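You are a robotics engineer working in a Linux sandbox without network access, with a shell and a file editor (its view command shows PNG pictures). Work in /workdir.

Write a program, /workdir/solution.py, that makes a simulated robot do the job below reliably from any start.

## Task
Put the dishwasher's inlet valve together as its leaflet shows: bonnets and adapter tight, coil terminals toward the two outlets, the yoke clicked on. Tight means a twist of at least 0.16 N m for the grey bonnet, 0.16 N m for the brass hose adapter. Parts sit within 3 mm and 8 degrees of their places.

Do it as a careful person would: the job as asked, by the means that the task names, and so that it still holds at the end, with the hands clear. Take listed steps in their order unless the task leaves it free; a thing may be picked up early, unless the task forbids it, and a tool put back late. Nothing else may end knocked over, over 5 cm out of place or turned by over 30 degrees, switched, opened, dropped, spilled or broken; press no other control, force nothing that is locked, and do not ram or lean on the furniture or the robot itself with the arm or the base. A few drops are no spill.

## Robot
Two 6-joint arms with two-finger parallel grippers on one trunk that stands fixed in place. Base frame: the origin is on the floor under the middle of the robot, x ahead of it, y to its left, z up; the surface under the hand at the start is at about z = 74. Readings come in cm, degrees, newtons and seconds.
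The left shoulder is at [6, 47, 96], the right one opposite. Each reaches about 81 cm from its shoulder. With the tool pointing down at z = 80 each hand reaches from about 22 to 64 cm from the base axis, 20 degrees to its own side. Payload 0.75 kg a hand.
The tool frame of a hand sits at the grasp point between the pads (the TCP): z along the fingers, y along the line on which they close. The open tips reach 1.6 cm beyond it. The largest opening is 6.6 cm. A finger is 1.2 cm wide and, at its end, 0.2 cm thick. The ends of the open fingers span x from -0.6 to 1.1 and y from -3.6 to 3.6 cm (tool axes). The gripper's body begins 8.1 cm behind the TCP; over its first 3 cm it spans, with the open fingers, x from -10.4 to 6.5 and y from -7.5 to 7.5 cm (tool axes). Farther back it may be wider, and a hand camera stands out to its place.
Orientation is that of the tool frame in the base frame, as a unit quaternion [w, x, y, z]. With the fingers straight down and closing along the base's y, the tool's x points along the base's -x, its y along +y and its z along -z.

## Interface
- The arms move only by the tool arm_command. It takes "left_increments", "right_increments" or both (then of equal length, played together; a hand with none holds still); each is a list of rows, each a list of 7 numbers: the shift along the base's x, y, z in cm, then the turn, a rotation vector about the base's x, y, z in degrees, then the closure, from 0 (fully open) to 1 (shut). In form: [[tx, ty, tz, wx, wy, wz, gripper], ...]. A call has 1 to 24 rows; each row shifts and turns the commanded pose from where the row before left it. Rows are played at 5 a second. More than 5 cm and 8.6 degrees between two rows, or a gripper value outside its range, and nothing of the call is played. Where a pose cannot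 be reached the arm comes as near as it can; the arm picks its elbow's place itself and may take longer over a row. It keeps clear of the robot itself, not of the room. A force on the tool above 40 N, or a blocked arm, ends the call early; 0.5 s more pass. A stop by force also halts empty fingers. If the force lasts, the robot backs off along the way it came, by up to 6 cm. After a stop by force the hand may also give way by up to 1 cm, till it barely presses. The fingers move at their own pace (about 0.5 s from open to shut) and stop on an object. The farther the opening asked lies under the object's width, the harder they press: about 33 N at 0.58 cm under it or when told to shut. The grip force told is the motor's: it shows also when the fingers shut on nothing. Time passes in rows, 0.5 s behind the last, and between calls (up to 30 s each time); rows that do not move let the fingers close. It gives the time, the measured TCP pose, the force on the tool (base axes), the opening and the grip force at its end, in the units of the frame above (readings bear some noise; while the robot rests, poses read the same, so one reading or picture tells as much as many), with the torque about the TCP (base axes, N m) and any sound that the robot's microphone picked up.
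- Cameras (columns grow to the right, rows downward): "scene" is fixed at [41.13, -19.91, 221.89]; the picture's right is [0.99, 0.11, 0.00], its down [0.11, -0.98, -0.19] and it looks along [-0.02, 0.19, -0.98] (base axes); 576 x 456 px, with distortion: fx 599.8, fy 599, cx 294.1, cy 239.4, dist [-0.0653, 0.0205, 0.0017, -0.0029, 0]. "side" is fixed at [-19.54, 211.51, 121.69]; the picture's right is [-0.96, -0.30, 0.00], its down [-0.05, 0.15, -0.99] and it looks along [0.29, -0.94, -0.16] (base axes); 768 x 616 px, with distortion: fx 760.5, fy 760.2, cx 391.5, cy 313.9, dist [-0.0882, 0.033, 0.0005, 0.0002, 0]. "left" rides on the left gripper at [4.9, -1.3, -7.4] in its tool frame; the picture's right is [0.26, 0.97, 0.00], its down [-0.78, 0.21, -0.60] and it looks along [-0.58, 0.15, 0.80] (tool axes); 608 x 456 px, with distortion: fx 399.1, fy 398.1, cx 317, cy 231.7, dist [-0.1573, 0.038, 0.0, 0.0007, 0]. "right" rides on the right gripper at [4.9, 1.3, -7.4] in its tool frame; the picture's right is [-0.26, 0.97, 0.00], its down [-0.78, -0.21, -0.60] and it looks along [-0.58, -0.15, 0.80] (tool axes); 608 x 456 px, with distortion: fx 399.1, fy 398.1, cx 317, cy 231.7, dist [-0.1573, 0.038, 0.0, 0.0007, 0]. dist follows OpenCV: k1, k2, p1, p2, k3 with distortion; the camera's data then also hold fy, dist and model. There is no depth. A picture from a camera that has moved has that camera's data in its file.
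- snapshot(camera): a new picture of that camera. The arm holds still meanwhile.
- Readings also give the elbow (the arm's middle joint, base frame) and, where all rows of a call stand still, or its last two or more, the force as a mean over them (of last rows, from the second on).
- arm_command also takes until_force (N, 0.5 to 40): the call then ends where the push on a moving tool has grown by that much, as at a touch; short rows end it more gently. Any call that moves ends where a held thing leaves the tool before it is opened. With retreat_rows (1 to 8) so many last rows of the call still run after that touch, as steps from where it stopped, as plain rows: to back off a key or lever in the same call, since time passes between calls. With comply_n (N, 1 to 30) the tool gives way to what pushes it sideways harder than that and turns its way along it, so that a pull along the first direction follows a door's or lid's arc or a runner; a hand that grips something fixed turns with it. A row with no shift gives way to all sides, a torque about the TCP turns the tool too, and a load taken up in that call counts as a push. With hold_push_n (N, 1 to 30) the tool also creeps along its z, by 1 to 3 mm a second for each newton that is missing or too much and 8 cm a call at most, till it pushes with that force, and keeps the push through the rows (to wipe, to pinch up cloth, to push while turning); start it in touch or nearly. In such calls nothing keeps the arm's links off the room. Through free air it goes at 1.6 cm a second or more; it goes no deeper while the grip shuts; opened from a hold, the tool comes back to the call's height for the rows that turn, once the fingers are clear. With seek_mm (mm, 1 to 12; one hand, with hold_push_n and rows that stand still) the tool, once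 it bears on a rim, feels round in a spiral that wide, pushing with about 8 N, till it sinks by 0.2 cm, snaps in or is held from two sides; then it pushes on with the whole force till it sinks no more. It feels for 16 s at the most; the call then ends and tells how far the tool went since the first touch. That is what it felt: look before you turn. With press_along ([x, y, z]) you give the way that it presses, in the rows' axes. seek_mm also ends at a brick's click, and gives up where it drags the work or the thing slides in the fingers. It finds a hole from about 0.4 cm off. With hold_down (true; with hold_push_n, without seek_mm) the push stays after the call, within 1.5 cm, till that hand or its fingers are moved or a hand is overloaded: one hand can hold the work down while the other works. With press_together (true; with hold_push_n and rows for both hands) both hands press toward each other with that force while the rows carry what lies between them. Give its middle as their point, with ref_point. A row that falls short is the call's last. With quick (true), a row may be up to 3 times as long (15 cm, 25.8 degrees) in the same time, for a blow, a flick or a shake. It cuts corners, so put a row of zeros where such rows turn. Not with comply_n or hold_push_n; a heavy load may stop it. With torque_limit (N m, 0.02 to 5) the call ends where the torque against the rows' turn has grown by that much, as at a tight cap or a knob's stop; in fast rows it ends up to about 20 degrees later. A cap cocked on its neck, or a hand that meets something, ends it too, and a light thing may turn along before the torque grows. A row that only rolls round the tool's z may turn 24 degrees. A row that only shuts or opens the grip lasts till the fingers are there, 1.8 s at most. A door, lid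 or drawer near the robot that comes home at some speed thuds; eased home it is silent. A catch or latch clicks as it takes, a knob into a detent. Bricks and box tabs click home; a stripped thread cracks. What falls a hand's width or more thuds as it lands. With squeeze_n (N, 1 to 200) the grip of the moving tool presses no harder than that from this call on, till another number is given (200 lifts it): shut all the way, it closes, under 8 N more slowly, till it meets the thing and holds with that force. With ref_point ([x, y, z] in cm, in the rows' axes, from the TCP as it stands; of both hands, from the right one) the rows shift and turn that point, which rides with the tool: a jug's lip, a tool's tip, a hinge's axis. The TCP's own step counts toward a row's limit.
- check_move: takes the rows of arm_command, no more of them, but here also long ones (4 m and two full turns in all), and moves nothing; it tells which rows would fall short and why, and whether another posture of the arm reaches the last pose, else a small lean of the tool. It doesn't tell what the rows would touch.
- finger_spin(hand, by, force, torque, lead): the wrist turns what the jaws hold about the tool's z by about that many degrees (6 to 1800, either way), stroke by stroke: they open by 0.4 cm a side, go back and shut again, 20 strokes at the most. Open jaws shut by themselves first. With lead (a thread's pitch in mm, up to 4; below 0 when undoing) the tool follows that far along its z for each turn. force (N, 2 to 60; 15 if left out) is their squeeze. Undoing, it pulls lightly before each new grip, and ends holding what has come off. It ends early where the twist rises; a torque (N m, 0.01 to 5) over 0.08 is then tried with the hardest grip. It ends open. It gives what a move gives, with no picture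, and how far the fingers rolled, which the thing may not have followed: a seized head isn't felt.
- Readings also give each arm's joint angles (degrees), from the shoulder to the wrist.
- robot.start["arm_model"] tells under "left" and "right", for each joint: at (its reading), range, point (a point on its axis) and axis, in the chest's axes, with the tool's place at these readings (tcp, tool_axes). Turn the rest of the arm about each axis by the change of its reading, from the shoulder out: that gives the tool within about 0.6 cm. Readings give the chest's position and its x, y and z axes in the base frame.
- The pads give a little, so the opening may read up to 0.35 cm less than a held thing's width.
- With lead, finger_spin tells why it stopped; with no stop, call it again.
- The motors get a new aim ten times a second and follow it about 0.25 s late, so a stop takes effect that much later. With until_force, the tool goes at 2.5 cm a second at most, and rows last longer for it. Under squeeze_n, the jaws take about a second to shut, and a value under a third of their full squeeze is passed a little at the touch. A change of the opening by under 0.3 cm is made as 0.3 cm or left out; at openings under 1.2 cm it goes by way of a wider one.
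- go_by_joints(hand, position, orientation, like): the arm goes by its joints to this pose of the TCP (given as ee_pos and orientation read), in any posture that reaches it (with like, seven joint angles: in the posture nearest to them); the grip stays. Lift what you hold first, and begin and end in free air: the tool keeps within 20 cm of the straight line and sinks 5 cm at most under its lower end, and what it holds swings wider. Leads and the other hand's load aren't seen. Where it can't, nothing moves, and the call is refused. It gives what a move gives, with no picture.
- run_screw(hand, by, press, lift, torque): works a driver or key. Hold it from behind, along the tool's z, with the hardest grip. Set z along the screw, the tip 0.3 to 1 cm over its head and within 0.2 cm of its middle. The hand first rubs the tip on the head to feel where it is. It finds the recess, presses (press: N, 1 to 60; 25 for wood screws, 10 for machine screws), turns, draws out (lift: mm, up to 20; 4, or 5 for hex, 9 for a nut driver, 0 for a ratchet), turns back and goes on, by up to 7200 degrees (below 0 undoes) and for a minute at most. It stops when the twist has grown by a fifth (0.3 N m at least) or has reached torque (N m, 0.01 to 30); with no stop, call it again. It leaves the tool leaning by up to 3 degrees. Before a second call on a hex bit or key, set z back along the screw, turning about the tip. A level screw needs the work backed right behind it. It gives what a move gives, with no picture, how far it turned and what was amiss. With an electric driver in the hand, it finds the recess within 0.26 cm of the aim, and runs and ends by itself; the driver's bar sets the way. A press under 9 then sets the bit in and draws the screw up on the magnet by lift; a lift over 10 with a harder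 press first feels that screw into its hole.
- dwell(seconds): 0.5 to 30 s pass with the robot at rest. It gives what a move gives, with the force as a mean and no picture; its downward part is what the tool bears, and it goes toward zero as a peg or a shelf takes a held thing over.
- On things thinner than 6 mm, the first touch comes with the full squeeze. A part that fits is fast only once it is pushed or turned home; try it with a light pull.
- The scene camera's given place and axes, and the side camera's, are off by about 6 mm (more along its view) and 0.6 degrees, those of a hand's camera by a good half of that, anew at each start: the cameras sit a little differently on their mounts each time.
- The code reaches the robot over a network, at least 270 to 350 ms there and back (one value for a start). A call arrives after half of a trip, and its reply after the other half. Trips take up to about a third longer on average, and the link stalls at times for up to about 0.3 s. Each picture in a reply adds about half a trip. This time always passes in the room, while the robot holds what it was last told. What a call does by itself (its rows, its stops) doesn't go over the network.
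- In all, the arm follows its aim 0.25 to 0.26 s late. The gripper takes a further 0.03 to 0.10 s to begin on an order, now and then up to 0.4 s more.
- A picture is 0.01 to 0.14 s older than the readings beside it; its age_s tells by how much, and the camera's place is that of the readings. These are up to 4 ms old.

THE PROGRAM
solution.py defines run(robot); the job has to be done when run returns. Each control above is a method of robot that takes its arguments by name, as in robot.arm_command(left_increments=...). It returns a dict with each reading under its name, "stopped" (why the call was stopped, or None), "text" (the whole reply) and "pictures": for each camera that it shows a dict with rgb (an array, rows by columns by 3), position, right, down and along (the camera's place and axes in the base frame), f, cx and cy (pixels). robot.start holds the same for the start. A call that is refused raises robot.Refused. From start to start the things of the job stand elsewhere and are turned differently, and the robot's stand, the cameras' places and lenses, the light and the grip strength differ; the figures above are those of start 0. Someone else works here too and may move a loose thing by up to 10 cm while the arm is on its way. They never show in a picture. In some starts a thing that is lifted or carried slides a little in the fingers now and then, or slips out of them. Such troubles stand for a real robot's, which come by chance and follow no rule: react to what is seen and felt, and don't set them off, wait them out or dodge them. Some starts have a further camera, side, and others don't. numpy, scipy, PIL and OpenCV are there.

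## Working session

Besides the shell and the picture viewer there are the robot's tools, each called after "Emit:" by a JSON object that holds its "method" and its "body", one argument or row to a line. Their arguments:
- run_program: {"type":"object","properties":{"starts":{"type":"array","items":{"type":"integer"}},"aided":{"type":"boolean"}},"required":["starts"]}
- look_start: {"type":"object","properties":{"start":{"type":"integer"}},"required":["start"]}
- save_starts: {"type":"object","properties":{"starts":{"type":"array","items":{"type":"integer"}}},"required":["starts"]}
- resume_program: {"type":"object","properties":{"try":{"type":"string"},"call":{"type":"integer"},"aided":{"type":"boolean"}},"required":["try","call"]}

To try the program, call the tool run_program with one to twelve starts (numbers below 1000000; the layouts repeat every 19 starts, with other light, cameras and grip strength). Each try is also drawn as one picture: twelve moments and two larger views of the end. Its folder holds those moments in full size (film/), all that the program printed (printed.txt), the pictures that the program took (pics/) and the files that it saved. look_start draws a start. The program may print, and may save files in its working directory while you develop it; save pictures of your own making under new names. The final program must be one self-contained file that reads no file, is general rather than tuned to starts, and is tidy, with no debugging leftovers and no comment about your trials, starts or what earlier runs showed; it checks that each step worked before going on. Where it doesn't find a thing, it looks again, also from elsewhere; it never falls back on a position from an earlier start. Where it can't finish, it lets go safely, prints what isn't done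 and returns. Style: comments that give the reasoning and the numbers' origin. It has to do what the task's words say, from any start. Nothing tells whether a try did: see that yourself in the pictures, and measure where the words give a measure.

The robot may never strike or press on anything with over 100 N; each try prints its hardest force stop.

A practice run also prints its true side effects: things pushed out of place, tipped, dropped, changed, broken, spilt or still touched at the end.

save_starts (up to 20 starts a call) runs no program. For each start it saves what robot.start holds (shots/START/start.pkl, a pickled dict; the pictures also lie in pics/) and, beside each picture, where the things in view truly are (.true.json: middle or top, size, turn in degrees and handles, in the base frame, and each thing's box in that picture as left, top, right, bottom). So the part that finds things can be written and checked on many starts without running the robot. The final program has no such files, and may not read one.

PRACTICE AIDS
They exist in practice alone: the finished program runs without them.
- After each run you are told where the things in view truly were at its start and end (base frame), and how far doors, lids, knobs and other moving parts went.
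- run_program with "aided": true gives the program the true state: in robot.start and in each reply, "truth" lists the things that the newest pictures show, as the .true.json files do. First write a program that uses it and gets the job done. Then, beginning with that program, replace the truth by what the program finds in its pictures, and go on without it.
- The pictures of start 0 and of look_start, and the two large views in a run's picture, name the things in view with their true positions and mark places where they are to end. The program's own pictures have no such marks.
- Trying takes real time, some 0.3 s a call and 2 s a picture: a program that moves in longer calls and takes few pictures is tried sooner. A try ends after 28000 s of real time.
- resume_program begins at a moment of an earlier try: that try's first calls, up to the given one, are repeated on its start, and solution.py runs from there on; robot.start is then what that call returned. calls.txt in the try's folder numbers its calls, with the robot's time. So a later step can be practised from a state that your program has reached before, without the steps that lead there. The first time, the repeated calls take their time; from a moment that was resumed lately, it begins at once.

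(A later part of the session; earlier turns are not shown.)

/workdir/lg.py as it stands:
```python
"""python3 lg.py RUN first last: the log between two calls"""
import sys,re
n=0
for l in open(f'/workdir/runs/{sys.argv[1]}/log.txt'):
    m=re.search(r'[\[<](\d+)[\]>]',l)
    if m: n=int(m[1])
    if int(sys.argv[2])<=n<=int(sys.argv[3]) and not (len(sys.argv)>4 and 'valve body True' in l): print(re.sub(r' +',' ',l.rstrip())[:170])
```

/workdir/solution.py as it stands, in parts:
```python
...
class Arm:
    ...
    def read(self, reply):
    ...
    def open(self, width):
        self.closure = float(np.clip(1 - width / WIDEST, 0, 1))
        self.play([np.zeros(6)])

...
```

```bash
cd /workdir; cmp solution.py runs/054_start72/solution.py && echo "solution is the tested one"; sed -i 's/def m(s,r,shot,t,slack): s.lastm=getattr(s,.lastm.,\[\])+\[f.s{r.support:.2f}v{r.in_view:.2f}.\]/def m(s,r,shot,t,slack,slid=0): s.lastm=getattr(s,"lastm",[])+[f"s{r.support:.2f}"+(f"@{slid}" if slid else f"v{r.in_view:.2f}")]/' lab.py; grep -n "def m(" lab.py; python3 lg.py 055_start63 225 545 x | cut -c1-190 | head -60
```

```text
solution is the tested one
54:    def m(s,r,shot,t,slack,slid=0): s.lastm=getattr(s,"lastm",[])+[f"s{r.support:.2f}"+(f"@{slid}" if slid else f"v{r.in_view:.2f}")]
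 [225] adapter True s0.69v0.93 d [-0.1 0. -0.1] err[-3.6 2.3 0.3] tilt 0/0
 [226] down 0.8 [0.2 0.5 1.2] F [-0.3 1. 5.6] true [-8.82 11.16 1.9 ] t0 y-34 body[40.7, -9.0] 17.0
 [231] adapter True s0.86v1.10 d [0.2 0.4 0. ] err[-3.5 1.9 0. ] tilt 0/0
 [231] set down [27.4 -0.21 84.51]
 [231] to grip adapter right at [29.05 -1.91 75.93] tilt 0 pitch 0
 [235] adapter True s0.74v1.08 d [-0.3 -0.2 0. ] err[-3.8 1.7 0.1] tilt 0/0
 [237] aimed [ 0.5 -0.5 -0.1]
 [238] adapter True s0.76v1.06 d [-0. 0. 0.1] err[-3.8 1.7 0.1] tilt 0/0
 [239] down 2.4 [ 0.2 -0.7 -0.9] F [0.8 0.9 2.5]
 [240] shut 3.22
 [240] gripped adapter right tilt 0 pitch 0 w 3.22/3.44 at [29.06 -1.95 76.5 ] q [62. 46. 77. -1. 58. -3.]
 [242] adapter True s0.70v1.00 d [-0.1 0.1 -3.8] err[-4.3 1.7 0.2] tilt 3/3
 [242] to insert
 <243> stopped in row 19 (right hand): the held thing left the tool; the commanded pose is now the measured one
!! [243] Setback: the adapter slipped out of the fingers.
 [244] to relocate adapter [34.49 -3.2 82.55]
 [251] find adapter False [34.48 -3.2 82.55] err[-299.2 -154. 68.3] tilt 2/89
 [251] VALVE search adapter False 0.01 true [29.31 14. 1.7 ] t89 y175 body[40.8, -9.3] 19.0
 [303] find adapter False [34.48 -3.2 82.55] err[-299.2 -154. 68.3] tilt 3/89
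 [303] VALVE search adapter False 0.0 true [29.31 14. 1.7 ] t89 y175 body[40.8, -9.3] 19.0
 [381] relocated adapter lost=True [34.48 -3.2 82.55] err[-299.2 -154. 68.3] tilt 3/89
 [385] restrictor None s0.00v0.00 d [0. 0. 0.] err[-3.5 1.5 0.1] tilt 1/0
 [387] restrictor None s0.00v0.00 d [0. 0. 0.] err[-3.5 1.5 0.1] tilt 1/0
== [387] t=1090 done restrictor [0.02 5.41 2.57] true [0.04 5.46 3.2 ] t0 y-42 body[40.8, -9.3] 19.0
 [390] strainer True s0.91v0.83 d [ 0.5 -0.6 0.8] err[-3. 2. 0.7] tilt 3/0
 [392] strainer True s0.90v0.79 d [-0.1 -0.4 -0.6] err[-3.1 1.6 0.1] tilt 3/0
== [392] t=1106 done strainer [0.06 5.25 3.93] true [0.01 5.37 4.9 ] t0 y-62 body[40.8, -9.3] 19.0
!! [392] Setback: the adapter is nowhere to be seen.
 [392] to relocate adapter [34.47 -3.2 82.55]
 [399] find adapter False [34.47 -3.2 82.56] err[-299.3 -154. 68.3] tilt 3/89
 [399] VALVE search adapter False 0.02 true [29.31 14. 1.7 ] t89 y175 body[40.8, -9.3] 19.0
 [459] find adapter False [34.47 -3.2 82.56] err[-299.3 -154. 68.3] tilt 3/89
 [459] VALVE search adapter False 0.04 true [29.31 14. 1.7 ] t89 y175 body[40.8, -9.3] 19.0
 [520] find adapter True [64.04 12.32 75.72] err[-3.7 1.4 0.2] tilt 90/89
 [520] relocated adapter lost=False [64.04 12.32 75.72] err[-3.7 1.4 0.2] tilt 90/89
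 [524] restrictor None s0.00v0.00 d [0. 0. 0.] err[-3.6 1.6 0.1] tilt 1/0
 [526] restrictor None s0.00v0.00 d [0. 0. 0.] err[-3.6 1.6 0.1] tilt 1/0
== [526] t=1498 done restrictor [0.02 5.41 2.57] true [0.04 5.46 3.2 ] t0 y-42 body[40.8, -9.3] 19.0
 [529] strainer True s0.92v0.81 d [ 0. -0.1 0.1] err[-3.1 1.6 0.2] tilt 4/0
 [531] strainer True s0.89v0.78 d [ 0. -0. -0.1] err[-3.1 1.5 0.1] tilt 3/0
== [531] t=1513 done strainer [0.06 5.24 3.93] true [0.01 5.37 4.9 ] t0 y-62 body[40.8, -9.3] 19.0
 [531] to grip adapter left at [64.04 12.31 75.72] tilt 21 pitch 105
 [535] adapter True s0.67v1.08 d [-0. 0.1 0. ] err[-3.7 1.4 0.2] tilt 90/89
 [540] aimed [-1.3 0.8 -2.5]
 [541] adapter True s0.63v1.04 d [-0. -0. 0.] err[-3.7 1.4 0.2] tilt 90/89
 [544] aimed [-0.2 0.3 -0.5]
Traceback (most recent call last):
 File "/workdir/lab.py", line 123, in main
 try: work.run(R)
 ~~~~~~~~^^^
 File "/workdir/work.py", line 2679, in run
```

```bash
cd /workdir && cmp solution.py final_054.py && cmp solution.py runs/054_start72/solution.py && echo same && wc -l solution.py && python3 -c "import ast;ast.parse(open('solution.py').read());print('parses')" && grep -nE "open\(|np\.load|pickle|truth|imwrite|\.save\(|start [0-9]+|TODO|DEBUG" solution.py | head -20; ls runs | tail -25
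```

```text
same
2686 solution.py
parses
1181:    def open(self, width):
1468:                    arm.open(width)
1861:        # The first updates were linearised far from the truth, so all are made again from where they ended.
2282:        arm.open(width + GAP)
2322:            arm.open(width)
2640:                arm.open(arm.width + GAP)
052_start65
052_start66
052_start67
052_start68
052_start69
052_start70
052_start71
054_start72
054_start73
054_start74
054_start75
054_start76
054_start77
054_start78
054_start79
054_start80
054_start81
055_start32
055_start42
055_start43
055_start44
055_start63
055_start66
055_start67
055_start69
```

```bash
cd /workdir && for d in runs/054_start*; do echo "== $d"; cat $d/printed.txt | cut -c1-200 | tail -12; done
```

```text
== runs/054_start72
The valve is put together.
== runs/054_start73
The valve is put together.
== runs/054_start74
The valve is put together.
== runs/054_start75
Setback: the restrictor isn't where it should be.
The valve is put together.
== runs/054_start76
Setback: the strainer isn't where it should be.
The valve is put together.
== runs/054_start77
The valve is put together.
== runs/054_start78
The valve is put together.
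== runs/054_start79
The valve is put together.
== runs/054_start80
The valve is put together.
== runs/054_start81
The valve is put together.
```

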